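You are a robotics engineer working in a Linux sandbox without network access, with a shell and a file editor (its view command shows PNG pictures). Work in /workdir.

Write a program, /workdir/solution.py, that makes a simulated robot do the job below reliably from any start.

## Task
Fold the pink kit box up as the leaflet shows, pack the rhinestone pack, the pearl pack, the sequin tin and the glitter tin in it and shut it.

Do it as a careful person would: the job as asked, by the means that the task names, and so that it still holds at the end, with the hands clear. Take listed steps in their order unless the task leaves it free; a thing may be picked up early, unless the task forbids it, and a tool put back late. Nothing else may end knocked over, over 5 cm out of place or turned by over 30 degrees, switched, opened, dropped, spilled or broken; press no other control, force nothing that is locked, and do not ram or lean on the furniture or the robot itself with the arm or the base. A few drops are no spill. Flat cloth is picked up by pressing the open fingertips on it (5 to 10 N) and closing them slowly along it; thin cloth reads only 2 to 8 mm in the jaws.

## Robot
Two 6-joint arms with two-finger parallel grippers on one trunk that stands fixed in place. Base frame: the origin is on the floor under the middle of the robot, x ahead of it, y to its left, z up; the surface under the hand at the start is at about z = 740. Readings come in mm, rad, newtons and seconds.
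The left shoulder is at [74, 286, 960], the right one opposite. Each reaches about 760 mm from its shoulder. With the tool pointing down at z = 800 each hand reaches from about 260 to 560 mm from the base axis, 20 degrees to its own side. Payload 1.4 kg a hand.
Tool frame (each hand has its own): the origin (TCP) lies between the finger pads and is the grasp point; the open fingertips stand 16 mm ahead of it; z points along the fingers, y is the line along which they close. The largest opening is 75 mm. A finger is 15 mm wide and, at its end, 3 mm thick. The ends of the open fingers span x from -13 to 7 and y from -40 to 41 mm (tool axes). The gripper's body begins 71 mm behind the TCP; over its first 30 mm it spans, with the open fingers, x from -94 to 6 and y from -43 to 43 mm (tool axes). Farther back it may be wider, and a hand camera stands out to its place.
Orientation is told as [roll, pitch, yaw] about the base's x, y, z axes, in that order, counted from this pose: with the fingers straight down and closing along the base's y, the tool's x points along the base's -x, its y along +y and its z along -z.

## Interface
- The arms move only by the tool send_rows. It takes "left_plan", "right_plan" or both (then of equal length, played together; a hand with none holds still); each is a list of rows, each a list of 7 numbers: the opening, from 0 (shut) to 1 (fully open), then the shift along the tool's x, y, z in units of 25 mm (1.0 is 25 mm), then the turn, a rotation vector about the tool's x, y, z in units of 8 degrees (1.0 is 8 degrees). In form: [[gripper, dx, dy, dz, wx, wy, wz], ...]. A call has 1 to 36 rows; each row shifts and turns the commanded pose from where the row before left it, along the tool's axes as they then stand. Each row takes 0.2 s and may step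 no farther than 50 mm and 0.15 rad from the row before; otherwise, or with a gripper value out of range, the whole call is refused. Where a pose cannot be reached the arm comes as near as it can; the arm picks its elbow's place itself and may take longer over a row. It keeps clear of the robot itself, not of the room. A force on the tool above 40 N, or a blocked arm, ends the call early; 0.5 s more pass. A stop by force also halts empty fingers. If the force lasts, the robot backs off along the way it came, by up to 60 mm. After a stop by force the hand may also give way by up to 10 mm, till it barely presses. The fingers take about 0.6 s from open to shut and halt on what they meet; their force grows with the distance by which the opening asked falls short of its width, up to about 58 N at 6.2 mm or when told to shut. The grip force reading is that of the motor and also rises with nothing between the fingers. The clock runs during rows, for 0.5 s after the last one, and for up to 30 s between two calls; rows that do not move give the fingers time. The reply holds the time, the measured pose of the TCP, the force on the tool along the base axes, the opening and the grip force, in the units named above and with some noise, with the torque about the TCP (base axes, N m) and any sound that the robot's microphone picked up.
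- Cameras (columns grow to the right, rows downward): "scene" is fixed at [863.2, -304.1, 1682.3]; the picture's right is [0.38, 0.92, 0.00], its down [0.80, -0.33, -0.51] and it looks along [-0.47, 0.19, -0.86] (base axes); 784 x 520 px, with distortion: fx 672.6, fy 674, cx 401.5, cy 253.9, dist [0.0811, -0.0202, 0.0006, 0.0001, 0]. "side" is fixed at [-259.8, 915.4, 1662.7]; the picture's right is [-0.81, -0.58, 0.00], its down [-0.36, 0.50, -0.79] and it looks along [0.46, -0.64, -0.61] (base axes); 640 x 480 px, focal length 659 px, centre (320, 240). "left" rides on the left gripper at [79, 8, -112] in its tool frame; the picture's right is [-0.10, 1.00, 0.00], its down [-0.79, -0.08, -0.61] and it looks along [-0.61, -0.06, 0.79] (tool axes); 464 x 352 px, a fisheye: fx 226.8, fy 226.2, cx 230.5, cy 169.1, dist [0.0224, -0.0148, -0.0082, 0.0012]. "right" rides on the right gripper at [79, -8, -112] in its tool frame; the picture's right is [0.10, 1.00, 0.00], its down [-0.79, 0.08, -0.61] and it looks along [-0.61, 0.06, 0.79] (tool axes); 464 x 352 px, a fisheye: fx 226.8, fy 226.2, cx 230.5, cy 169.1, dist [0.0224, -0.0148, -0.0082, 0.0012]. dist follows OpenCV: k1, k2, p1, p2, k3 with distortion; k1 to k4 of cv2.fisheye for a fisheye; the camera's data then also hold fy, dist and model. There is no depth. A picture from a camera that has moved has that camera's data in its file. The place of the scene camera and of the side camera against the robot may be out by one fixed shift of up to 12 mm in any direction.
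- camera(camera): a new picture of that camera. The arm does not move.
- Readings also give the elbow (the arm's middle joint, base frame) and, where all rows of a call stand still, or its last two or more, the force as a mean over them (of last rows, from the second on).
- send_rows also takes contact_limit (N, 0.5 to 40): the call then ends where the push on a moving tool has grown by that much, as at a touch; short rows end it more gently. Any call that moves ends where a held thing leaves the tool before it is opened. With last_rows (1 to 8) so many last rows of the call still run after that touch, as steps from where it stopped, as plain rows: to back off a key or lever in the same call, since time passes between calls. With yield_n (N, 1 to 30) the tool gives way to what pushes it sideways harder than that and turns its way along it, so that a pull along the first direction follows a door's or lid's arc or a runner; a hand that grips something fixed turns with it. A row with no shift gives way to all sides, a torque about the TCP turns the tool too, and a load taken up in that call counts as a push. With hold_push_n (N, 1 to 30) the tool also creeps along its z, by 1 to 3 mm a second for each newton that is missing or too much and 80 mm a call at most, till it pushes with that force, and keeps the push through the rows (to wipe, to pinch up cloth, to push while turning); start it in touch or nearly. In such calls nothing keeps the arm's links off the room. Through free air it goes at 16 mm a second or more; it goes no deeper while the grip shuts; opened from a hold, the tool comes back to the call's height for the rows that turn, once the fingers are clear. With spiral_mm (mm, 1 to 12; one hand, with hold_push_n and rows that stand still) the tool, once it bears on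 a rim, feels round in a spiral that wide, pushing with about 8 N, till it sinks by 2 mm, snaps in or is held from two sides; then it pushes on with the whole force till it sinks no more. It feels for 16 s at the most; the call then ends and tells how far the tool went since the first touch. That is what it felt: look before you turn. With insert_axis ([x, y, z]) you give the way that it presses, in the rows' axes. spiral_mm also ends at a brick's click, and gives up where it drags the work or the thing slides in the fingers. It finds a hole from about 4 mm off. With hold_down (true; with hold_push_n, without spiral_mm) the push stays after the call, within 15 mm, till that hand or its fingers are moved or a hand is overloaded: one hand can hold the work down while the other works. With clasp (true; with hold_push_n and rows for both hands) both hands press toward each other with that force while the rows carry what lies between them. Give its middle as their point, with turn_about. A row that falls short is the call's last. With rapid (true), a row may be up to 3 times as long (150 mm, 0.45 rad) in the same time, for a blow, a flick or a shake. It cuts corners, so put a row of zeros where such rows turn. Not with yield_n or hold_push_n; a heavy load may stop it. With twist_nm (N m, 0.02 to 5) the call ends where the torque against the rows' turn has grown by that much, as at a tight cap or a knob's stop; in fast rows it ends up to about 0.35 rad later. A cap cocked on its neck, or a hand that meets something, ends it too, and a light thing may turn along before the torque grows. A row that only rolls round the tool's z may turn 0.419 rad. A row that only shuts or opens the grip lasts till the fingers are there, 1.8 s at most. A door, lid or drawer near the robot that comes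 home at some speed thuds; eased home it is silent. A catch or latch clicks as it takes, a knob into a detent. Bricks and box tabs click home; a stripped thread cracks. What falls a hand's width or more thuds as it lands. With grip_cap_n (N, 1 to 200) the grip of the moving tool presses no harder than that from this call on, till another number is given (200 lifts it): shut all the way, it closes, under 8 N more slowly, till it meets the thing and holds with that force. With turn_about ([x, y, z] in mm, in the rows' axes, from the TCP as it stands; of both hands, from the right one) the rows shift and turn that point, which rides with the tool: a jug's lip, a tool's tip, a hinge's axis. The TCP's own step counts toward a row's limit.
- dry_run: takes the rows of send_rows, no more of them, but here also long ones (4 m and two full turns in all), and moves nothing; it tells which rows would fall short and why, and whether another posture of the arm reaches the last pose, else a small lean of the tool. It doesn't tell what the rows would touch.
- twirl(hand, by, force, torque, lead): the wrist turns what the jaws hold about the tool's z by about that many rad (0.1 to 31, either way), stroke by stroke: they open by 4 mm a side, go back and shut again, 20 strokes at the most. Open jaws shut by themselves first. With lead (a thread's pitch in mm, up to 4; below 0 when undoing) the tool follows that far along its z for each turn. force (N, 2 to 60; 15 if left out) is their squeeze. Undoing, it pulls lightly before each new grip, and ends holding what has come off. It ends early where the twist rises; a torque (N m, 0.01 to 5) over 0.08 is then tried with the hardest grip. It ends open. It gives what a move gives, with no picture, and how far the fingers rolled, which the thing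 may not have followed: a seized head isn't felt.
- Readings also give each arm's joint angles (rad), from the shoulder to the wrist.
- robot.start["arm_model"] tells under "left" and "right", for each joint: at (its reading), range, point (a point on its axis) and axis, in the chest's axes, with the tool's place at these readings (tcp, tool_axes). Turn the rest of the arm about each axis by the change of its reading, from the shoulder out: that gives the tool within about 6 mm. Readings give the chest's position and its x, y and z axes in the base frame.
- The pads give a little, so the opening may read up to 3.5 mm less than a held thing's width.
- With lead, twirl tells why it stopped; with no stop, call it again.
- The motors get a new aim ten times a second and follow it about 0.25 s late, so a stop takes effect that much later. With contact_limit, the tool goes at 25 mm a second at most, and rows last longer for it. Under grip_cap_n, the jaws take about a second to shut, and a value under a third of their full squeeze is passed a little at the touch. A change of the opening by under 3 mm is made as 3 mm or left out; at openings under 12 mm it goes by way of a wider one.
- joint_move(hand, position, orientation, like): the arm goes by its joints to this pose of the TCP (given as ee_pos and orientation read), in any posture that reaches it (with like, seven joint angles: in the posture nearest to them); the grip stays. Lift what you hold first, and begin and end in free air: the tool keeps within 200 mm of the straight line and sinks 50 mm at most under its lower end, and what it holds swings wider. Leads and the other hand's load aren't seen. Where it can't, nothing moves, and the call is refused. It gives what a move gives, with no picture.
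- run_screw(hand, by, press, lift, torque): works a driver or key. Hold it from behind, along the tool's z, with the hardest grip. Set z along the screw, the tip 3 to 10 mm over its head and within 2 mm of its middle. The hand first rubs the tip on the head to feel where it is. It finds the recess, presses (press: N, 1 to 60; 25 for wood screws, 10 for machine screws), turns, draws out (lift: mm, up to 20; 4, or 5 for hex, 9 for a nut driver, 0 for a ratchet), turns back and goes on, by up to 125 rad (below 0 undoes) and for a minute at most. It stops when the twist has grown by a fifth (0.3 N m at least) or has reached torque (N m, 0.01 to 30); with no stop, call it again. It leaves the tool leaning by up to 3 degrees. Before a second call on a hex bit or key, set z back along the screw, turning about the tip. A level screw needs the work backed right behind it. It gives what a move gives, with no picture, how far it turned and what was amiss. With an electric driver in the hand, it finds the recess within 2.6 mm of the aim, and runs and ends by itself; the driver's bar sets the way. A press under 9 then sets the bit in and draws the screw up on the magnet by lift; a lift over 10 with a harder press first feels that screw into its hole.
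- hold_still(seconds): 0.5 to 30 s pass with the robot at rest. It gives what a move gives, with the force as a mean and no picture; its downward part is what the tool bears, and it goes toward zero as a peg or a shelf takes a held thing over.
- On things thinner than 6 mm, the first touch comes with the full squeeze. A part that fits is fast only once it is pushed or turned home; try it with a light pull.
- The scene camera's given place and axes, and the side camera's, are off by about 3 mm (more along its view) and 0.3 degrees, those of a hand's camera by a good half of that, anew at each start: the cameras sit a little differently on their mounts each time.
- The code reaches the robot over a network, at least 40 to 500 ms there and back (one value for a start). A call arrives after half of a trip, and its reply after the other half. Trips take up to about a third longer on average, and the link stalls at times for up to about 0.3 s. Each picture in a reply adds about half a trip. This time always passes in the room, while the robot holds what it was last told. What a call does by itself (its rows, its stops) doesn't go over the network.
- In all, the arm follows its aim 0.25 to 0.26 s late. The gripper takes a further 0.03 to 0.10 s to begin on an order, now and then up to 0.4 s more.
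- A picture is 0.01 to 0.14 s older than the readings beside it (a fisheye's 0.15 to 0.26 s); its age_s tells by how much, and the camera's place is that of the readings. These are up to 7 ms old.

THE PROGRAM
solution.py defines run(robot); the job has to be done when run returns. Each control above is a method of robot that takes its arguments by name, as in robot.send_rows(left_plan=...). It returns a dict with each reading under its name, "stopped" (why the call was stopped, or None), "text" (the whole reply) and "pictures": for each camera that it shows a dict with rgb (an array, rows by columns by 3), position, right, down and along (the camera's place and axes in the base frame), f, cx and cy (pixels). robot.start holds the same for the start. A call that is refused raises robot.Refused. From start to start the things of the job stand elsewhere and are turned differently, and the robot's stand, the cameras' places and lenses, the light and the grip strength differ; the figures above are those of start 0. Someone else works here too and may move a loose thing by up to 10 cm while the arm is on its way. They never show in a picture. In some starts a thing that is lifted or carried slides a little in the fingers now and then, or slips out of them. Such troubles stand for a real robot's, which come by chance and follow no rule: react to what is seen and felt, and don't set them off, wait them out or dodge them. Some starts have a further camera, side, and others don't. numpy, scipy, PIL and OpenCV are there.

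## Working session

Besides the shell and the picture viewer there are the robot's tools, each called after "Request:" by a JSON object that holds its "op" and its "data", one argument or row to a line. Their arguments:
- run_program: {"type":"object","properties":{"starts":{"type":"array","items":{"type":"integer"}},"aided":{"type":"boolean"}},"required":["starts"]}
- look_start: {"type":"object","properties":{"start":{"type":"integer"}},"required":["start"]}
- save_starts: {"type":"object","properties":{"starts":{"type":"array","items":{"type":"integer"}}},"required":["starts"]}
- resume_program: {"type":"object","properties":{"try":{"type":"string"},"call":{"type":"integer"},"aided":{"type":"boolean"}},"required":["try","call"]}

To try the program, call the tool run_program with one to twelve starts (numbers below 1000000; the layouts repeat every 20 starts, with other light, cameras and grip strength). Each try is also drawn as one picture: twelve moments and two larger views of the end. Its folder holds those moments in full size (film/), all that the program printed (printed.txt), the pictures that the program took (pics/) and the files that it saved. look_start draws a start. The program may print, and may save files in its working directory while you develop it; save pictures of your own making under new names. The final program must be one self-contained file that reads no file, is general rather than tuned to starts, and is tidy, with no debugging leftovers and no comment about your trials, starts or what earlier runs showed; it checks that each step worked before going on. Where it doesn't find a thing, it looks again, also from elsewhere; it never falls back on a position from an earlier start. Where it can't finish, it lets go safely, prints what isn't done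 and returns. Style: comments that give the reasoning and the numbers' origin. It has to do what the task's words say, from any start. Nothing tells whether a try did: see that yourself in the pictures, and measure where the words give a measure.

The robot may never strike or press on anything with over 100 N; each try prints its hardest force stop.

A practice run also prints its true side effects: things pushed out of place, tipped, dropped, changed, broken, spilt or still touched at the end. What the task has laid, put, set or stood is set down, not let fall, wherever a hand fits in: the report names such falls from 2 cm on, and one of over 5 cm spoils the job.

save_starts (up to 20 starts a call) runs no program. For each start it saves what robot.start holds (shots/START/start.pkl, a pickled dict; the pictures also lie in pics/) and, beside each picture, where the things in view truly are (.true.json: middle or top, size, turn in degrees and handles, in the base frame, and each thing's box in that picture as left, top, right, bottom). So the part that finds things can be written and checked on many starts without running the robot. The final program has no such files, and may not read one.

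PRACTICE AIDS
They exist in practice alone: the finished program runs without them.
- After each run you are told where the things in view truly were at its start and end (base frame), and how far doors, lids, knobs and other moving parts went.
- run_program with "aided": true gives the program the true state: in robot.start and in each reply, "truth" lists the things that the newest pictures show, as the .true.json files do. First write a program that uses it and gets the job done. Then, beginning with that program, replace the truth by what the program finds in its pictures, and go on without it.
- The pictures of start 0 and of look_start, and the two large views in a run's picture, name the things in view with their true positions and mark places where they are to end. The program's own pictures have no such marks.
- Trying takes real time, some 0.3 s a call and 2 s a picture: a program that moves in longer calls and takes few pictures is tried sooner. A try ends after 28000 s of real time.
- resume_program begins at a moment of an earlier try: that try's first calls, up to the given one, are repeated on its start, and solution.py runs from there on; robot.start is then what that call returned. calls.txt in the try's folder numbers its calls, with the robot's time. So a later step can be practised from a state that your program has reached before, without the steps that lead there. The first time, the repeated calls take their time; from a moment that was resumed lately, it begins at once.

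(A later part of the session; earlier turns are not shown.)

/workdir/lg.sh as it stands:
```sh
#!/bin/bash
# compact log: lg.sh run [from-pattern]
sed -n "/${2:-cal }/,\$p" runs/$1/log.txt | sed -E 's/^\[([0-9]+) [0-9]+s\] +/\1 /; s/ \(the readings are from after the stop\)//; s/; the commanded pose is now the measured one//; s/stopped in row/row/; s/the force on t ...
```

Request:
{"op": "run_program", "data": {
  "starts": [44,52,45,48],
  "aided": true
}}

```text
start 44: the program ran to its end; ended at 2180 s after 1014 calls; force stops 0; side effects: none; picture: runs/062_start44/film.png
truly, at the start (base frame, mm): pink kit box middle [312.0, 225.0, 750.0], turned 45.0 degrees; rhinestone pack middle [590.0, 157.0, 758.0], turned -46.0 degrees; pink kit box inside top [311.0, 226.0, 752.0], turned 45.0 degrees; pearl pack middle [670.0, 80.0, 758.0], turned -162.0 degrees; sequin tin middle [559.0, -159.0, 756.0], turned 76.0 degrees; glitter tin middle [682.0, -35.0, 756.0], turned -134.0 degrees; teal project board middle [311.0, 226.0, 744.0], turned -45.0 degrees; pink kit box right side middle [389.0, 302.0, 750.0], turned to -0.0 degrees (shut 90.0, open 0.0); pink kit box back wall middle [232.0, 305.0, 750.0], turned to -0.0 degrees (shut 90.0, open 0.0); pink kit box front wall middle [392.0, 145.0, 750.0], turned to -0.0 degrees (shut 90.0, open 0.0); pink kit box left side middle [236.0, 149.0, 750.0], turned to -0.0 degrees (shut 90.0, open 0.0); pink kit box wall top middle [414.0, 124.0, 750.0], turned to -0.0 degrees (shut 90.0, open 0.0); pink kit box right back ear middle [309.0, 381.0, 750.0], turned to 0.0 degrees (shut 90.0, open 0.0); pink kit box right front ear middle [468.0, 222.0, 750.0], turned to -0.0 degrees (shut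 90.0, open 0.0); pink kit box left back ear middle [156.0, 228.0, 750.0], turned to 0.0 degrees (shut 90.0, open 0.0); pink kit box left front ear middle [316.0, 69.0, 750.0], turned to -0.0 degrees (shut 90.0, open 0.0)
truly, at the end (base frame, mm): pink kit box middle [483.0, -7.0, 750.0], turned 20.0 degrees; rhinestone pack middle [498.0, 41.0, 761.0], turned -159.0 degrees; pink kit box inside top [482.0, -6.0, 752.0], turned 20.0 degrees; pearl pack middle [440.0, 16.0, 761.0], turned -160.0 degrees; sequin tin middle [518.0, -22.0, 761.0], turned 96.0 degrees; glitter tin middle [463.0, -48.0, 761.0], turned 30.0 degrees; teal project board middle [311.0, 226.0, 744.0], turned -45.0 degrees; kit box leaflet middle [606.0, 459.0, 873.0], turned -56.0 degrees; pink kit box left front ear middle [463.0, -104.0, 777.0], turned to 89.6 degrees (shut 90.0, open 0.0); pink kit box wall top middle [512.0, -85.0, 804.0], turned to 79.3 degrees (shut 90.0, open 0.0); pink kit box left side middle [406.0, -36.0, 777.0], turned to 89.1 degrees (shut 90.0, open 0.0); pink kit box left lid wing middle [409.0, -31.0, 785.0], turned to 88.2 degrees (shut 90.0, open 0.0); pink kit box front wall middle [513.0, -89.0, 777.0], turned to 89.6 degrees (shut 90.0, open 0.0); pink kit box lid flap middle [509.0, -78.0, 786.0], turned to 88.5 degrees (shut 90.0, open 0.0); pink kit box inner wall middle [511.0, -82.0, 779.0], turned to 99.8 degrees (shut 90.0, open 0.0); pink kit box back wall middle [452.0, 75.0, 777.0], turned to 87.5 degrees (shut 90.0, open 0.0)
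truly, parts that move: pink kit box right side turns from 90 (shut) to 0 (open) degrees: -0 at the start, -0 to 142.8 on the way, 89.1 at the end; pink kit box back wall turns from 90 (shut) to 0 (open) degrees: -0 at the start, -2.1 to 90.5 on the way, 87.5 at the end; pink kit box front wall turns from 90 (shut) to 0 (open) degrees: -0 at the start, -0 to 90.9 on the way, 89.6 at the end; pink kit box left side turns from 90 (shut) to 0 (open) degrees: -0 at the start, -0 to 142.5 on the way, 89.1 at the end; pink kit box wall top turns from 90 (shut) to 0 (open) degrees: -0 at the start, -0.3 to 92.3 on the way, 79.3 at the end; pink kit box right back ear turns from 90 (shut) to 0 (open) degrees: 0 at the start, -13.9 to 153.8 on the way, 89.5 at the end; pink kit box right front ear turns from 90 (shut) to 0 (open) degrees: -0 at the start, -13.7 to 165.6 on the way, 89.6 at the end; pink kit box left back ear turns from 90 (shut) to 0 (open) degrees: 0 at the start, -17.6 to 157.7 on the way, 89.5 at the end
[1011 2168s] ALL DONE

start 52: the program ran to its end; ended at 2243 s after 938 calls; force stops 0; side effects: none; picture: runs/062_start52/film.png
truly, at the start (base frame, mm): pink kit box middle [326.0, 94.0, 750.0], turned 0.0 degrees; rhinestone pack middle [318.0, -343.0, 758.0], turned -109.0 degrees; pink kit box inside top [326.0, 96.0, 752.0], turned 0.0 degrees; pearl pack middle [212.0, -263.0, 758.0], turned -25.0 degrees; sequin tin middle [458.0, -101.0, 758.0], turned 158.0 degrees; glitter tin middle [403.0, -201.0, 758.0], turned -61.0 degrees; pink kit box left front ear middle [219.0, -19.0, 750.0], turned to -0.0 degrees (shut 90.0, open 0.0); pink kit box front wall middle [327.0, -19.0, 750.0], turned to -0.0 degrees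 (shut 90.0, open 0.0); pink kit box left side middle [218.0, 94.0, 750.0], turned to -0.0 degrees (shut 90.0, open 0.0); teal project board middle [326.0, 96.0, 744.0], turned -90.0 degrees; pink kit box wall top middle [327.0, -49.0, 750.0], turned to -0.0 degrees (shut 90.0, open 0.0); pink kit box inner wall middle [327.0, -78.0, 750.0], turned to -0.0 degrees (shut 90.0, open 0.0); pink kit box right front ear middle [435.0, -18.0, 750.0], turned to -0.0 degrees (shut 90.0, open 0.0); pink kit box right side middle [434.0, 95.0, 750.0], turned to -0.0 degrees (shut 90.0, open 0.0); pink kit box left back ear middle [218.0, 206.0, 750.0], turned to 0.0 degrees (shut 90.0, open 0.0); pink kit box back wall middle [326.0, 207.0, 750.0], turned to -0.0 degrees (shut 90.0, open 0.0)
truly, at the end (base frame, mm): pink kit box middle [357.0, 34.0, 751.0], turned 1.0 degrees; rhinestone pack middle [327.0, 1.0, 761.0], turned 1.0 degrees; pink kit box inside top [357.0, 36.0, 752.0], turned 1.0 degrees; pearl pack middle [212.0, -263.0, 758.0], turned -25.0 degrees; sequin tin middle [458.0, -101.0, 758.0], turned 158.0 degrees; glitter tin middle [403.0, -201.0, 758.0], turned -61.0 degrees; pink kit box lid flap middle [353.0, 345.0, 771.0], turned to 68.6 degrees (shut 90.0, open 0.0); pink kit box left lid wing middle [277.0, 258.0, 771.0], turned to 87.9 degrees (shut 90.0, open 0.0); pink kit box lid middle [354.0, 255.0, 750.0], turned to 0.1 degrees (shut 90.0, open 0.0); pink kit box right lid wing middle [432.0, 259.0, 771.0], turned to 89.4 degrees (shut 90.0, open 0.0); pink t-shirt middle [387.0, 690.0, 762.0], its own corners (two of the hem, then the upper outer ends) [[336.0, 667.0, 743.0], [391.0, 696.0, 742.0], [419.0, 628.0, 741.0], [343.0, 805.0, 741.0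]], the middle of its top edge [432.0, 725.0, 742.0], 22% lying open; pink kit box back wall middle [356.0, 147.0, 751.0], turned to -0.1 degrees (shut 90.0, open 0.0); pink kit box wall top middle [358.0, -50.0, 804.0], turned to 82.9 degrees (shut 90.0, open 0.0); pink kit box left front ear middle [305.0, -50.0, 777.0], turned to 89.6 degrees (shut 90.0, open 0.0); pink kit box front wall middle [358.0, -53.0, 777.0], turned to 89.5 degrees (shut 90.0, open 0.0); pink kit box left back ear middle [304.0, 114.0, 777.0], turned to 94.7 degrees (shut 90.0, open 0.0)
truly, parts that move: pink kit box left front ear turns from 90 (shut) to 0 (open) degrees: -0 at the start, -12.9 to 152.2 on the way, 89.6 at the end; pink kit box front wall turns from 90 (shut) to 0 (open) degrees: -0 at the start, -0 to 90.8 on the way, 89.5 at the end; pink kit box left side turns from 90 (shut) to 0 (open) degrees: -0 at the start, -0 to 140.9 on the way, 89.5 at the end; pink kit box wall top turns from 90 (shut) to 0 (open) degrees: -0 at the start, -0.3 to 87.9 on the way, 82.9 at the end; pink kit box inner wall turns from 90 (shut) to 0 (open) degrees: -0 at the start, -0 to 110.4 on the way, 96.3 at the end; pink kit box right front ear turns from 90 (shut) to 0 (open) degrees: -0 at the start, -32.5 to 161.4 on the way, 89.6 at the end; pink kit box right side turns from 90 (shut) to 0 (open) degrees: -0 at the start, -0 to 148 on the way, 88.8 at the end; pink kit box left back ear turns from 90 (shut) to 0 (open) degrees: 0 at the start, -12.9 to 161.5 on the way, 94.7 at the end
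[935 2238s] GAVE UP the pearl pack is not packed

start 45: the program ran to its end; ended at 2200 s after 983 calls; force stops 1, the hardest at 40 N; side effects: none; picture: runs/062_start45/film.png
truly, at the start (base frame, mm): pink kit box middle [430.0, 196.0, 750.0], turned 0.0 degrees; rhinestone pack middle [417.0, -246.0, 757.0], turned -126.0 degrees; pink kit box inside top [430.0, 198.0, 752.0], turned 0.0 degrees; pearl pack middle [565.0, -83.0, 758.0], turned 139.0 degrees; sequin tin middle [501.0, -235.0, 758.0], turned 134.0 degrees; glitter tin middle [291.0, -110.0, 758.0], turned 102.0 degrees; pink kit box left front ear middle [322.0, 83.0, 750.0], turned to -0.0 degrees (shut 90.0, open 0.0); pink kit box left side middle [321.0, 196.0, 750.0], turned to -0.0 degrees (shut 90.0, open 0.0); pink kit box front wall middle [430.0, 83.0, 750.0], turned to -0.0 degrees (shut 90.0, open 0.0); pink kit box wall top middle [430.0, 53.0, 750.0], turned to -0.0 degrees (shut 90.0, open 0.0); pink kit box inner wall middle [430.0, 24.0, 750.0], turned to 0.0 degrees (shut 90.0, open 0.0); teal project board middle [430.0, 198.0, 744.0], turned -90.0 degrees; pink kit box left back ear middle [321.0, 308.0, 750.0], turned to 0.0 degrees (shut 90.0, open 0.0); pink kit box right front ear middle [538.0, 84.0, 750.0], turned to -0.0 degrees (shut 90.0, open 0.0); pink kit box right side middle [538.0, 197.0, 750.0], turned to -0.0 degrees (shut 90.0, open 0.0); pink kit box back wall middle [429.0, 310.0, 750.0], turned to -0.0 degrees (shut 90.0, open 0.0)
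truly, at the end (base frame, mm): pink kit box middle [374.0, 43.0, 750.0], turned 3.0 degrees; rhinestone pack middle [342.0, 12.0, 761.0], turned 3.0 degrees; pink kit box inside top [374.0, 45.0, 752.0], turned 3.0 degrees; pearl pack middle [339.0, 73.0, 761.0], turned -177.0 degrees; sequin tin middle [406.0, 12.0, 761.0], turned -39.0 degrees; glitter tin middle [401.0, 86.0, 761.0], turned 165.0 degrees; teal project board middle [430.0, 197.0, 744.0], turned -90.0 degrees; pink kit box left back ear middle [318.0, 124.0, 777.0], turned to 89.6 degrees (shut 90.0, open 0.0); pink kit box back wall middle [370.0, 131.0, 777.0], turned to 87.8 degrees (shut 90.0, open 0.0); pink kit box wall top middle [378.0, -40.0, 804.0], turned to 78.9 degrees (shut 90.0, open 0.0); pink kit box front wall middle [378.0, -44.0, 777.0], turned to 89.6 degrees (shut 90.0, open 0.0); pink kit box right back ear middle [423.0, 129.0, 777.0], turned to 89.5 degrees (shut 90.0, open 0.0); pink kit box inner wall middle [378.0, -37.0, 779.0], turned to 100.2 degrees (shut 90.0, open 0.0); pink kit box lid middle [374.0, 50.0, 800.0], turned to 94.6 degrees (shut 90.0, open 0.0); pink kit box left lid wing middle [298.0, 44.0, 779.0], turned to 90.9 degrees (shut 90.0, open 0.0); pink kit box left side middle [293.0, 39.0, 777.0], turned to 89.7 degrees (shut 90.0, open 0.0)
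truly, parts that move: pink kit box left front ear turns from 90 (shut) to 0 (open) degrees: -0 at the start, -10.4 to 157.1 on the way, 89.6 at the end; pink kit box left side turns from 90 (shut) to 0 (open) degrees: -0 at the start, -0 to 139.7 on the way, 89.7 at the end; pink kit box front wall turns from 90 (shut) to 0 (open) degrees: -0 at the start, -0 to 91.1 on the way, 89.6 at the end; pink kit box wall top turns from 90 (shut) to 0 (open) degrees: -0 at the start, -0.3 to 90.9 on the way, 78.9 at the end; pink kit box inner wall turns from 90 (shut) to 0 (open) degrees: 0 at the start, 0 to 109.8 on the way, 100.2 at the end; pink kit box left back ear turns from 90 (shut) to 0 (open) degrees: 0 at the start, -10.4 to 162.1 on the way, 89.6 at the end; pink kit box right front ear turns from 90 (shut) to 0 (open) degrees: -0 at the start, -27.3 to 165 on the way, 89.7 at the end; pink kit box right side turns from 90 (shut) to 0 (open) degrees: -0 at the start, -0 to 146 on the way, 89.7 at the end
[980 2190s] ALL DONE

start 48: the program ran to its end; ended at 2047 s after 995 calls; force stops 1, the hardest at 40 N; side effects: none; picture: runs/062_start48/film.png
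truly, at the start (base frame, mm): pink kit box middle [379.0, 113.0, 750.0], turned -8.0 degrees; rhinestone pack middle [365.0, -150.0, 758.0], turned -9.0 degrees; pink kit box inside top [379.0, 114.0, 752.0], turned -8.0 degrees; pearl pack middle [541.0, -336.0, 758.0], turned -99.0 degrees; sequin tin middle [435.0, -390.0, 755.0], turned 114.0 degrees; glitter tin middle [250.0, -241.0, 758.0], turned -27.0 degrees; pink kit box left front ear middle [257.0, 16.0, 750.0], turned to -0.0 degrees (shut 90.0, open 0.0); pink kit box left side middle [272.0, 128.0, 750.0], turned to -0.0 degrees (shut 90.0, open 0.0); pink kit box front wall middle [363.0, 0.0, 750.0], turned to -0.0 degrees (shut 90.0, open 0.0); pink kit box wall top middle [359.0, -29.0, 750.0], turned to 0.0 degrees (shut 90.0, open 0.0); teal project board middle [380.0, 61.0, 744.0], turned -89.0 degrees; pink kit box inner wall middle [355.0, -58.0, 750.0], turned to 0.0 degrees (shut 90.0, open 0.0); pink kit box left back ear middle [288.0, 239.0, 750.0], turned to 0.0 degrees (shut 90.0, open 0.0); pink kit box right front ear middle [470.0, -14.0, 750.0], turned to -0.0 degrees (shut 90.0, open 0.0); pink kit box right side middle [486.0, 97.0, 750.0], turned to -0.0 degrees (shut 90.0, open 0.0); pink kit box back wall middle [395.0, 225.0, 750.0], turned to -0.0 degrees (shut 90.0, open 0.0)
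truly, at the end (base frame, mm): pink kit box middle [393.0, 46.0, 750.0], turned 0.0 degrees; rhinestone pack middle [364.0, 14.0, 761.0], turned 0.0 degrees; pink kit box inside top [393.0, 47.0, 752.0], turned 0.0 degrees; pearl pack middle [362.0, 83.0, 761.0], turned 0.0 degrees; sequin tin middle [425.0, 6.0, 761.0], turned -68.0 degrees; glitter tin middle [425.0, 78.0, 761.0], turned 122.0 degrees; pink t-shirt middle [437.0, 640.0, 762.0], its own corners (two of the hem, then the upper outer ends) [[386.0, 617.0, 743.0], [441.0, 646.0, 742.0], [469.0, 578.0, 741.0], [393.0, 755.0, 741.0]], the middle of its top edge [482.0, 675.0, 742.0], 22% lying open; pink kit box left back ear middle [341.0, 129.0, 777.0], turned to 89.5 degrees (shut 90.0, open 0.0); pink kit box back wall middle [394.0, 133.0, 777.0], turned to 87.8 degrees (shut 90.0, open 0.0); pink kit box left front ear middle [341.0, -38.0, 777.0], turned to 89.6 degrees (shut 90.0, open 0.0); pink kit box wall top middle [393.0, -38.0, 804.0], turned to 79.7 degrees (shut 90.0, open 0.0); pink kit box right back ear middle [446.0, 129.0, 777.0], turned to 89.5 degrees (shut 90.0, open 0.0); pink kit box front wall middle [393.0, -41.0, 777.0], turned to 89.6 degrees (shut 90.0, open 0.0); pink kit box inner wall middle [393.0, -34.0, 779.0], turned to 99.4 degrees (shut 90.0, open 0.0); pink kit box left lid wing middle [317.0, 50.0, 779.0], turned to 90.6 degrees (shut 90.0, open 0.0); pink kit box lid middle [393.0, 53.0, 800.0], turned to 94.6 degrees (shut 90.0, open 0.0)
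truly, parts that move: pink kit box left front ear turns from 90 (shut) to 0 (open) degrees: -0 at the start, -9.7 to 154.4 on the way, 89.6 at the end; pink kit box left side turns from 90 (shut) to 0 (open) degrees: -0 at the start, -0 to 139.3 on the way, 89.7 at the end; pink kit box front wall turns from 90 (shut) to 0 (open) degrees: -0 at the start, -0 to 90.8 on the way, 89.6 at the end; pink kit box wall top turns from 90 (shut) to 0 (open) degrees: 0 at the start, -0.3 to 91.6 on the way, 79.7 at the end; pink kit box inner wall turns from 90 (shut) to 0 (open) degrees: 0 at the start, 0 to 107.9 on the way, 99.4 at the end; pink kit box left back ear turns from 90 (shut) to 0 (open) degrees: 0 at the start, -9.6 to 156.1 on the way, 89.5 at the end; pink kit box right front ear turns from 90 (shut) to 0 (open) degrees: -0 at the start, -27 to 156.5 on the way, 89.6 at the end; pink kit box right side turns from 90 (shut) to 0 (open) degrees: -0 at the start, -0 to 147.7 on the way, 89.7 at the end
[992 2036s] ALL DONE
```

```bash
cd /workdir; echo == 52; W=150 ./lg.sh 062_start52 "MARK the ears" | sed -E 's/ \([lr][fb]e -?[0-9]+\/-?[0-9]+\)//g' | grep -v " g 0," | awk '!s[$2$3$4$5$6]++'; for s in 44 45 48; do echo == $s; W=150 ./lg.sh 062_start$s "MARK shutting"; done
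```

```text
== 52
365 MARK the ears true: ls84 rs86
365 plan fold_ear: l 16 2 22
381 fold_ea (372,141,0) ls=80/79 lbe=97/96
381 plan fold_ear: l 26 9 11
396 fold_ea (372,141,0) rs=81/81 rbe=93/93
396 plan fold_ear: r 9 3 22
410 fold_ea (372,141,0) ls=79/79 lfe=91/90
410 plan fold_ear: r 32 15 11
425 fold_ea (372,141,0) rs=82/81 rfe=97/96
425 MARK the front wall true: ls79 lfe90 lbe96 rs81 rfe96 rbe93
425 plan raise_front: r 0 -1 0 left side
443 look_at (369,140,2) fw=51/50 wt=10/10 iw=3/4 ls=85/84 rs=81/81
443 MARK the inner wall true: fw50 wt10 iw4 ls84 lfe90 lbe96 rs81 rfe96 rbe93
443 plan __init__: r 14 -1 10 right side
454 LAG [-6.  4. -6.] [ -9.  -3. -31.] move<over<lock_front 
456 STOP row 4 (right hand): LEFT @ move<over<lock_front<run
489 look_at (363,138,1) fw=91/90 wt=35/74 iw=70/105 ls=89/88 rs=87/88
492 bring (362,139,1)
492 drag to (382,84,0)
501 drag (381,84,0) (wt 35/74) (iw 70/105)
501 plan __init__: r 11 -1 10 left side
506 LAG [-4.  5. -3.] [-10. -10. -21.] move<over<lock_front 
514 heard click, click
523 look_at (376,84,0) fw=90/90 wt=34/83 iw=69/96 ls=90/89 rs=90/89
523 MARK the lid flap true: fw90 wt83 iw96 ls89 lfe90 lbe96 rs89 rfe90 rbe93
531 (376,85,0) lf=0/0
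557 STOP row 5 (left hand): LEFT @ lift<fold<fold_<raise_flap
602 MARK the left lid wing true: fw90 wt83 iw96 lf69 ls89 lfe90 lbe95 rs89 rfe90 rbe92
610 (375,75,-0) llw=3/0
730 MARK the right lid wing true: fw90 wt83 iw96 lf69 ls89 lfe90 lbe95 llw88 rs89 rfe90 rbe92
733 bring (378,72,-1) e(-1,-2,-0)
733 drag to (382,84,10)
742 drag (382,84,10) e(-0,-2,-0)
750 (383,85,10) rlw=2/1
836 MARK packing the rhinestone pack true: fw90 wt83 iw96 lf69 ls89 lfe90 lbe95 llw88 rs89 rfe90 rbe92 rlw89
839 find_th (369,75,12) e(-0,-2,0)
839 find rhine find_t [ 313. -349.  757.] e[-1.  1. -1.] 0
839 plan pack: r 4 42
842 find rhine pick [ 317. -351.  753.] e[ 3.  0. -5.] 1
851 pack (370,75,12) e(0,-2,0)
851 find rhine pack [347.  38. 760.] e[ 1. -1. -1.] 1
851 MARK packing the pearl pack true: fw90 wt83 iw96 lf69 ls89 lfe90 lbe95 llw88 rs89 rfe90 rbe92 rlw89
854 find pearl find_t [ 207. -269.  758.] e[-1.  2. -0.] -1
856 bring (369,75,12) e(-0,-2,0)
856 drag to (352,24,0)
865 drag (352,24,1) e(-1,-2,-0)
865 plan pack: r 62 42
869 find pearl pick [ 207. -270.  758.] e[-1.  1. -0.] 1
870 LAG [-0. -2. -1.] [ 0.  1. 64.] pick<pack<run clock: 2106.2
left_ee_pos: [303.9, 430.3, 930.0]
left_orientation: [-0.017, -0.154, 0.162]
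left_force: [2.6, 1.3, -0.4]
left_torque: [0.04, 0.0, 0.0]
left_width: 28.1
left_grasp_force: 0.0
left_joint 
872 letting go: row 3 (row 3: the arm would meet the robot's body; short by 16.0 mm and 0.017 rad)
875 find_th (353,24,1) e(-0,-2,-0)
875 find pearl find_t [ 208. -269.  758.] e[-0.  2.  0.] -1
875 plan pack: r 60 42
879 LAG [-0.  0.  0.] [-1. -1. 64.] pick<pack<run clock: 2123.8
left_ee_pos: [303.9, 430.4, 929.9]
left_orientation: [-0.015, -0.152, 0.161]
left_force: [0.2, -0.5, -0.8]
left_torque: [-0.01, 0.0, 0.03]
884 plan pack: r 64 42
888 LAG [0. 0. 0.] [-0.  1. 65.] pick<pack<run clock: 2142.5
left_force: [-1.4, -0.4, 0.9]
left_torque: [-0.02, -0.02, -0.01]
897 LAG [0. 0. 0.] [-1. -1. 64.] pick<pack<run clock: 2161.1
left_ee_pos: [303.9, 430.4, 929.8]
left_force: [0.5, 0.3, 0.1]
left_torque: [0.0, -0.03, -0.04]
left_grasp_force: 0.1
left_ee_pos: [303.8, 430.4, 929.8]
left_force: [-0.1, -0.8, 0.1]
left_torque: [-0.01, -0.01, -0.01]
915 LAG [0. 0. 0.] [ 1.  1. 65.] pick<pack<run clock: 2198.3
left_force: [-0.2, -0.3, 0.9]
left_torque: [0.0, 0.02, -0.01]
left_orientation: [-0.016, -0.152, 0.162]
left_force: [-0.4, -1.2, 0.5]
left_torque: [0.01, 0.0, -0.01]
left_force: [-0.4, -0.1, -0.1]
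left_torque: [0.01, 0.03, 0.01]
935 GAVE UP the pearl pack is not packed
938 MARK end true: fw90 wt83 iw96 lf69 ls90 lfe90 lbe95 llw88 rs89 rfe90 rbe92 rlw89
== 44
916 MARK shutting the lid true: fw90 wt80 iw99 lf65 ls89 lfe90 lbe92 llw88 rs89 rfe90 rbe90 rlw90
919 shut (371,49,27) bw=0/-0 lid=0/0
921 bring (371,49,27)
921 drag to (474,11,20)
930 drag (477,12,21)
930 plan shut: l 11 1 -20
941 bring_l (483,4,20)
950 tuck (482,7,20) e(-1,4,0) lid=57/57 lf=64/65
959 tuck (480,9,21) e(-1,4,-0) lid=85/87 lf=44/91
964 tuck (480,9,20) e(-1,4,-1) lid=70/87 lf=66/91
973 tuck (483,6,20) e(-1,6,-1) lid=86/90 lf=44/-1
978 tuck (483,6,21) e(-1,6,-0) lid=67/90 lf=68/-1
987 tuck (483,5,20) e(-2,6,0) lid=85/91 lf=44/-1
992 tuck (483,4,20) e(-3,5,-0) lid=65/91 lf=90/-1
1001 tuck (483,4,20) e(-2,5,-0) lid=86/91 lf=68/-1
1001 letting go: the lid's flap does not go in
1006 shut (484,4,20) e(-1,5,0) bw=90/88 lid=88/-1 (lf 68/88)
1011 shut (484,5,20) e(-1,6,0) bw=92/-1 lid=87/91 (lf 68/88)
1011 ALL DONE
1014 MARK end true: fw90 wt79 iw100 bw88 lid91 lf88 ls89 lfe90 lbe90 llw88 rs89 rfe90 rbe90 rlw89
== 45
871 MARK shutting the lid true: fw90 wt79 iw100 lf66 ls89 lfe90 lbe95 llw92 rs89 rfe90 rbe90 rlw94
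874 shut (371,49,3) bw=0/0 lid=0/-0
874 plan shut: l 4 1 -20
884 bring_l (370,40,3)
893 tuck (370,44,3) e(0,4,-0) lid=58/59 lf=72/66
902 tuck (370,45,2) e(-0,5,-1) lid=79/79 lf=39/96
907 tuck (370,45,2) e(-0,6,-1) lid=70/82 lf=72/93
916 tuck (371,52,2) e(1,5,-1) lid=84/88 lf=69/-1 (lbe 97/89)
921 tuck (371,51,2) e(1,6,-1) lid=68/88 lf=80/-1 (lbe 97/89)
930 tuck (372,43,2) e(0,6,-1) lid=85/90 lf=70/-1 (lbe 97/89)
935 tuck (373,43,2) e(1,6,-1) lid=69/90 lf=80/-1 (lbe 97/89)
944 tuck (373,42,2) e(1,6,-1) lid=85/91 lf=69/-1 (lbe 97/89)
944 letting go: the lid's flap does not go in
949 shut (374,42,3) e(2,6,-0) bw=91/88 lid=84/91 (lf 69/89) (lbe 97/89)
954 shut (374,43,3) e(2,7,-0) bw=90/-1 lid=84/91 (lf 69/89)
962 shut (372,42,2) e(1,6,-1) bw=92/88 lid=84/95 (lf 69/85)
967 shut (372,37,3) bw=84/88 lid=91/95
975 shut (373,42,2) e(1,6,-1) bw=92/88 lid=84/95
980 shut (372,39,2) e(0,3,-1) bw=91/88 lid=89/95 (lf 69/85)
980 ALL DONE
983 MARK end true: fw90 wt79 iw100 bw88 lid95 lf85 ls90 lfe90 lbe90 llw91 rs90 rfe90 rbe90 rlw93
== 48
884 MARK shutting the lid true: fw90 wt81 iw98 lf65 ls90 lfe90 lbe91 llw91 rs89 rfe90 rbe91 rlw93
887 shut (350,56,6) bw=0/0 lid=0/-0
889 bring (350,57,5)
889 drag to (405,57,0)
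898 drag (401,57,0)
898 plan shut: l 6 1 -20
909 bring_l (401,48,-0)
918 tuck (401,53,-1) e(-1,6,-1) lid=55/56 lf=63/64
927 tuck (401,51,-1) e(0,7,-1) lid=75/80 lf=81/94
932 tuck (400,53,-1) e(-0,8,-1) lid=70/80 lf=83/92
941 tuck (401,53,-1) e(0,8,-1) lid=78/82 lf=76/-1
946 tuck (401,53,-1) e(-0,8,-1) lid=70/82 lf=83/92
955 tuck (402,53,-0) lid=85/88 lf=75/-1
960 tuck (403,57,-1) e(-1,5,-1) lid=72/88 lf=83/-1
969 tuck (404,49,-1) e(0,8,-1) lid=85/89 lf=51/-1
969 letting go: the lid's flap does not go in
974 shut (405,47,-0) e(1,7,-0) bw=92/87 lid=85/-1 (lf 51/90)
979 shut (405,48,-1) e(1,7,-1) bw=90/-1 lid=83/89 (lf 51/90)
987 shut (405,47,-1) e(1,6,-1) bw=91/88 lid=91/-1 (lf 51/85)
992 shut (404,42,-1) bw=85/-1 lid=97/95 (lf 51/85)
992 ALL DONE
995 MARK end true: fw90 wt80 iw99 bw88 lid95 lf85 ls90 lfe90 lbe90 llw91 rs90 rfe90 rbe90 rlw92
```

View /workdir/runs/062_start48/film.png

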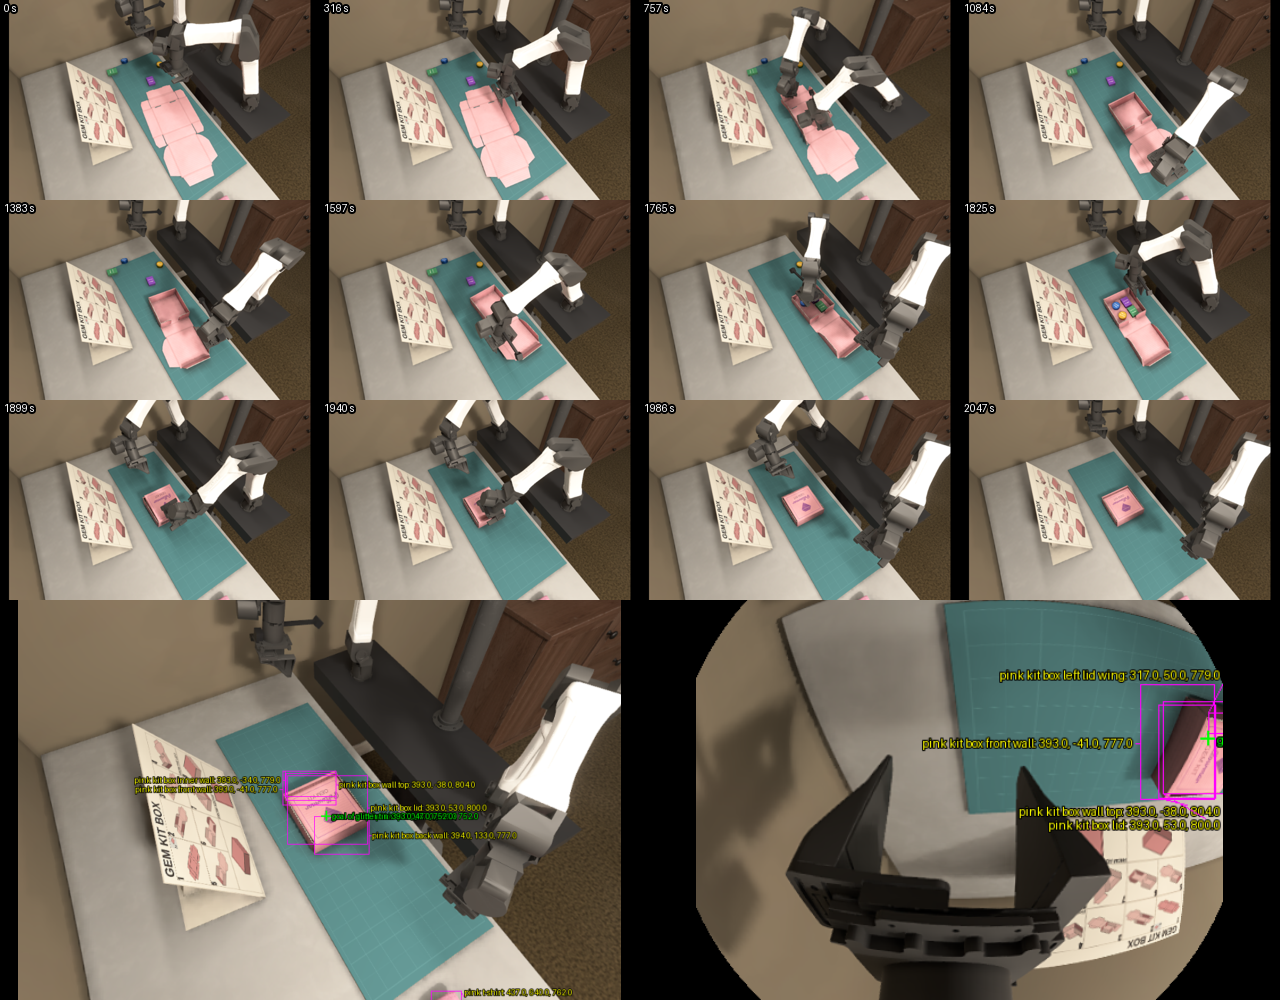

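```bash
cd /workdir && cat lk.py lv.py | cut -c1-240; grep -n "shut\|tuck" runs/062_start45/log.txt | cut -c1-60 | head -20
```

```text
"""harness for looks.pkl: records(run), views(rec), true_box(rec), draw(view, box)"""
import sys,glob,pickle,time,os
os.environ['OMP_NUM_THREADS']=os.environ['OPENBLAS_NUM_THREADS']='1'
exec(compile(''.join(open(f).read() for f in sorted(glob.glob('src/*.py'))),'final.py','exec'))
def records(run,kind='look'):
    f=open(f'runs/{run}/looks.pkl','rb')
    while True:
        try: r=pickle.load(f)
        except EOFError: return
        if r['kind']==kind: yield r
def views(r):
    out=[]
    for d in r['views']:
        v=View.__new__(View);v.__dict__.update(d);v.rgb=cv2.imdecode(d['jpg'],1)[...,::-1].copy();v.smooth=cv2.GaussianBlur(v.rgb.astype('f4'),(0,0),.7);v.fitT=v.T;v.T=v.given;out.append(v)
    return out
def true_box(r):
    t=r['truth']['pink kit box'];a={n:r['truth']['pink kit box '+n]['now'] for n in NAMES if 'now' in r['truth'].get('pink kit box '+n,{})}
    return Box(r['off']@pose(rot(Z,t['yaw']),t['centre'][:2]+[LEVEL]),a)
def relook(r,doubts=None,vs=None):
    rig=Rig.__new__(Rig);rig.box=Box(*r['before']);vs=vs or views(r);rig.fixed_views=lambda:[]
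    rig.look(vs,*(r['doubts'] if doubts is None else doubts),**r['k']);return rig.box,vs
def draw(v,box=None,s=2):
    im=cv2.resize(v.rgb[...,::-1],None,fx=s,fy=s,interpolation=cv2.INTER_CUBIC)
    if box:
        e=v.edges(box)
        for p,c in zip(e['pixel'],e['crease']): cv2.circle(im,tuple(np.int32((p+.5)*s*4-2)),5,(255,0,0) if c else(0,200,0),-1,cv2.LINE_AA,2)
    return im
def crop(v,box,mark=None,size=200,out=400,at=(0,0,20)):
    c=v.project(app(box.T,at))[0];s=out/size;im=draw(v,mark,s);return cv2.getRectSubPix(im,(out,out),tuple(map(float,(c+.5)*s)))
def sheet(ims,cols):
    ims=list(ims)
    while len(ims)%cols: ims.append(ims[0]*0)
    cv2.imwrite('v/a.png',np.vstack([np.hstack(ims[i:i+cols]) for i in range(0,len(ims),cols)]))
def sh(n): return ''.join(w[0] for w in n.split()) if n != 'lid' else 'lid'
import sys,glob,pickle,cv2,numpy as np
# usage: lv.py run [idx,idx] [scale] [cols] : pictures from a run's log
L=[e for e in pickle.load(open(glob.glob(f'runs/{sys.argv[1]}*')[0]+'/log.pkl','rb')) if e[0]=='pic']
if len(sys.argv)<3: print([(i,e[1],e[2]) for i,e in enumerate(L)]);sys.exit()
s=float(sys.argv[3]) if len(sys.argv)>3 else 1
ims=[]
for i in sys.argv[2].split(','):
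    im=L[int(i)][3]['rgb'][...,::-1]
    if im.shape[1]>700: im=im[50:402,230:694]
    elif im.shape[1]>500: im=im[60:412,90:554]
    ims.append(cv2.resize(im,None,fx=s,fy=s,interpolation=cv2.INTER_CUBIC if s>=1 else cv2.INTER_AREA))
c=min(int(sys.argv[4]) if len(sys.argv)>4 else 2,len(ims))
while len(ims)%c: ims.append(ims[0]*0)
cv2.imwrite('v/a.png',np.vstack([np.hstack(ims[i:i+c]) for i in range(0,len(ims),c)]))
137:[871 1921s] MARK shutting the lid true: fw90 wt79 iw100 
138:[874 1928s] L81 shut (371,49,3) e(1,0,0) bw=0/0 lid=0/-0
139:[874 1928s]  plan shut: l 4 1 -20
141:[893 1978s] L83 tuck (370,44,3) e(0,4,-0) lid=58/59 lf=7
142:[902 1997s] L84 tuck (370,45,2) e(-0,5,-1) lid=79/79 lf=
143:[907 2003s] L85 tuck (370,45,2) e(-0,6,-1) lid=70/82 lf=
144:[916 2022s] L86 tuck (371,52,2) e(1,5,-1) lid=84/88 lf=6
145:[921 2029s] L87 tuck (371,51,2) e(1,6,-1) lid=68/88 lf=8
146:[930 2048s] L88 tuck (372,43,2) e(0,6,-1) lid=85/90 lf=7
147:[935 2055s] L89 tuck (373,43,2) e(1,6,-1) lid=69/90 lf=8
148:[944 2073s] L90 tuck (373,42,2) e(1,6,-1) lid=85/91 lf=6
150:[949 2084s] L91 shut (374,42,3) e(2,6,-0) bw=91/88 lid=8
151:[954 2094s] L92 shut (374,43,3) e(2,7,-0) bw=90/-1 lid=8
152:[962 2133s] L93 shut (372,42,2) e(1,6,-1) bw=92/88 lid=8
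153:[967 2142s] L94 shut (372,37,3) e(0,1,-0) bw=84/88 lid=9
154:[975 2182s] L95 shut (373,42,2) e(1,6,-1) bw=92/88 lid=8
155:[980 2190s] L96 shut (372,39,2) e(0,3,-1) bw=91/88 lid=8
```

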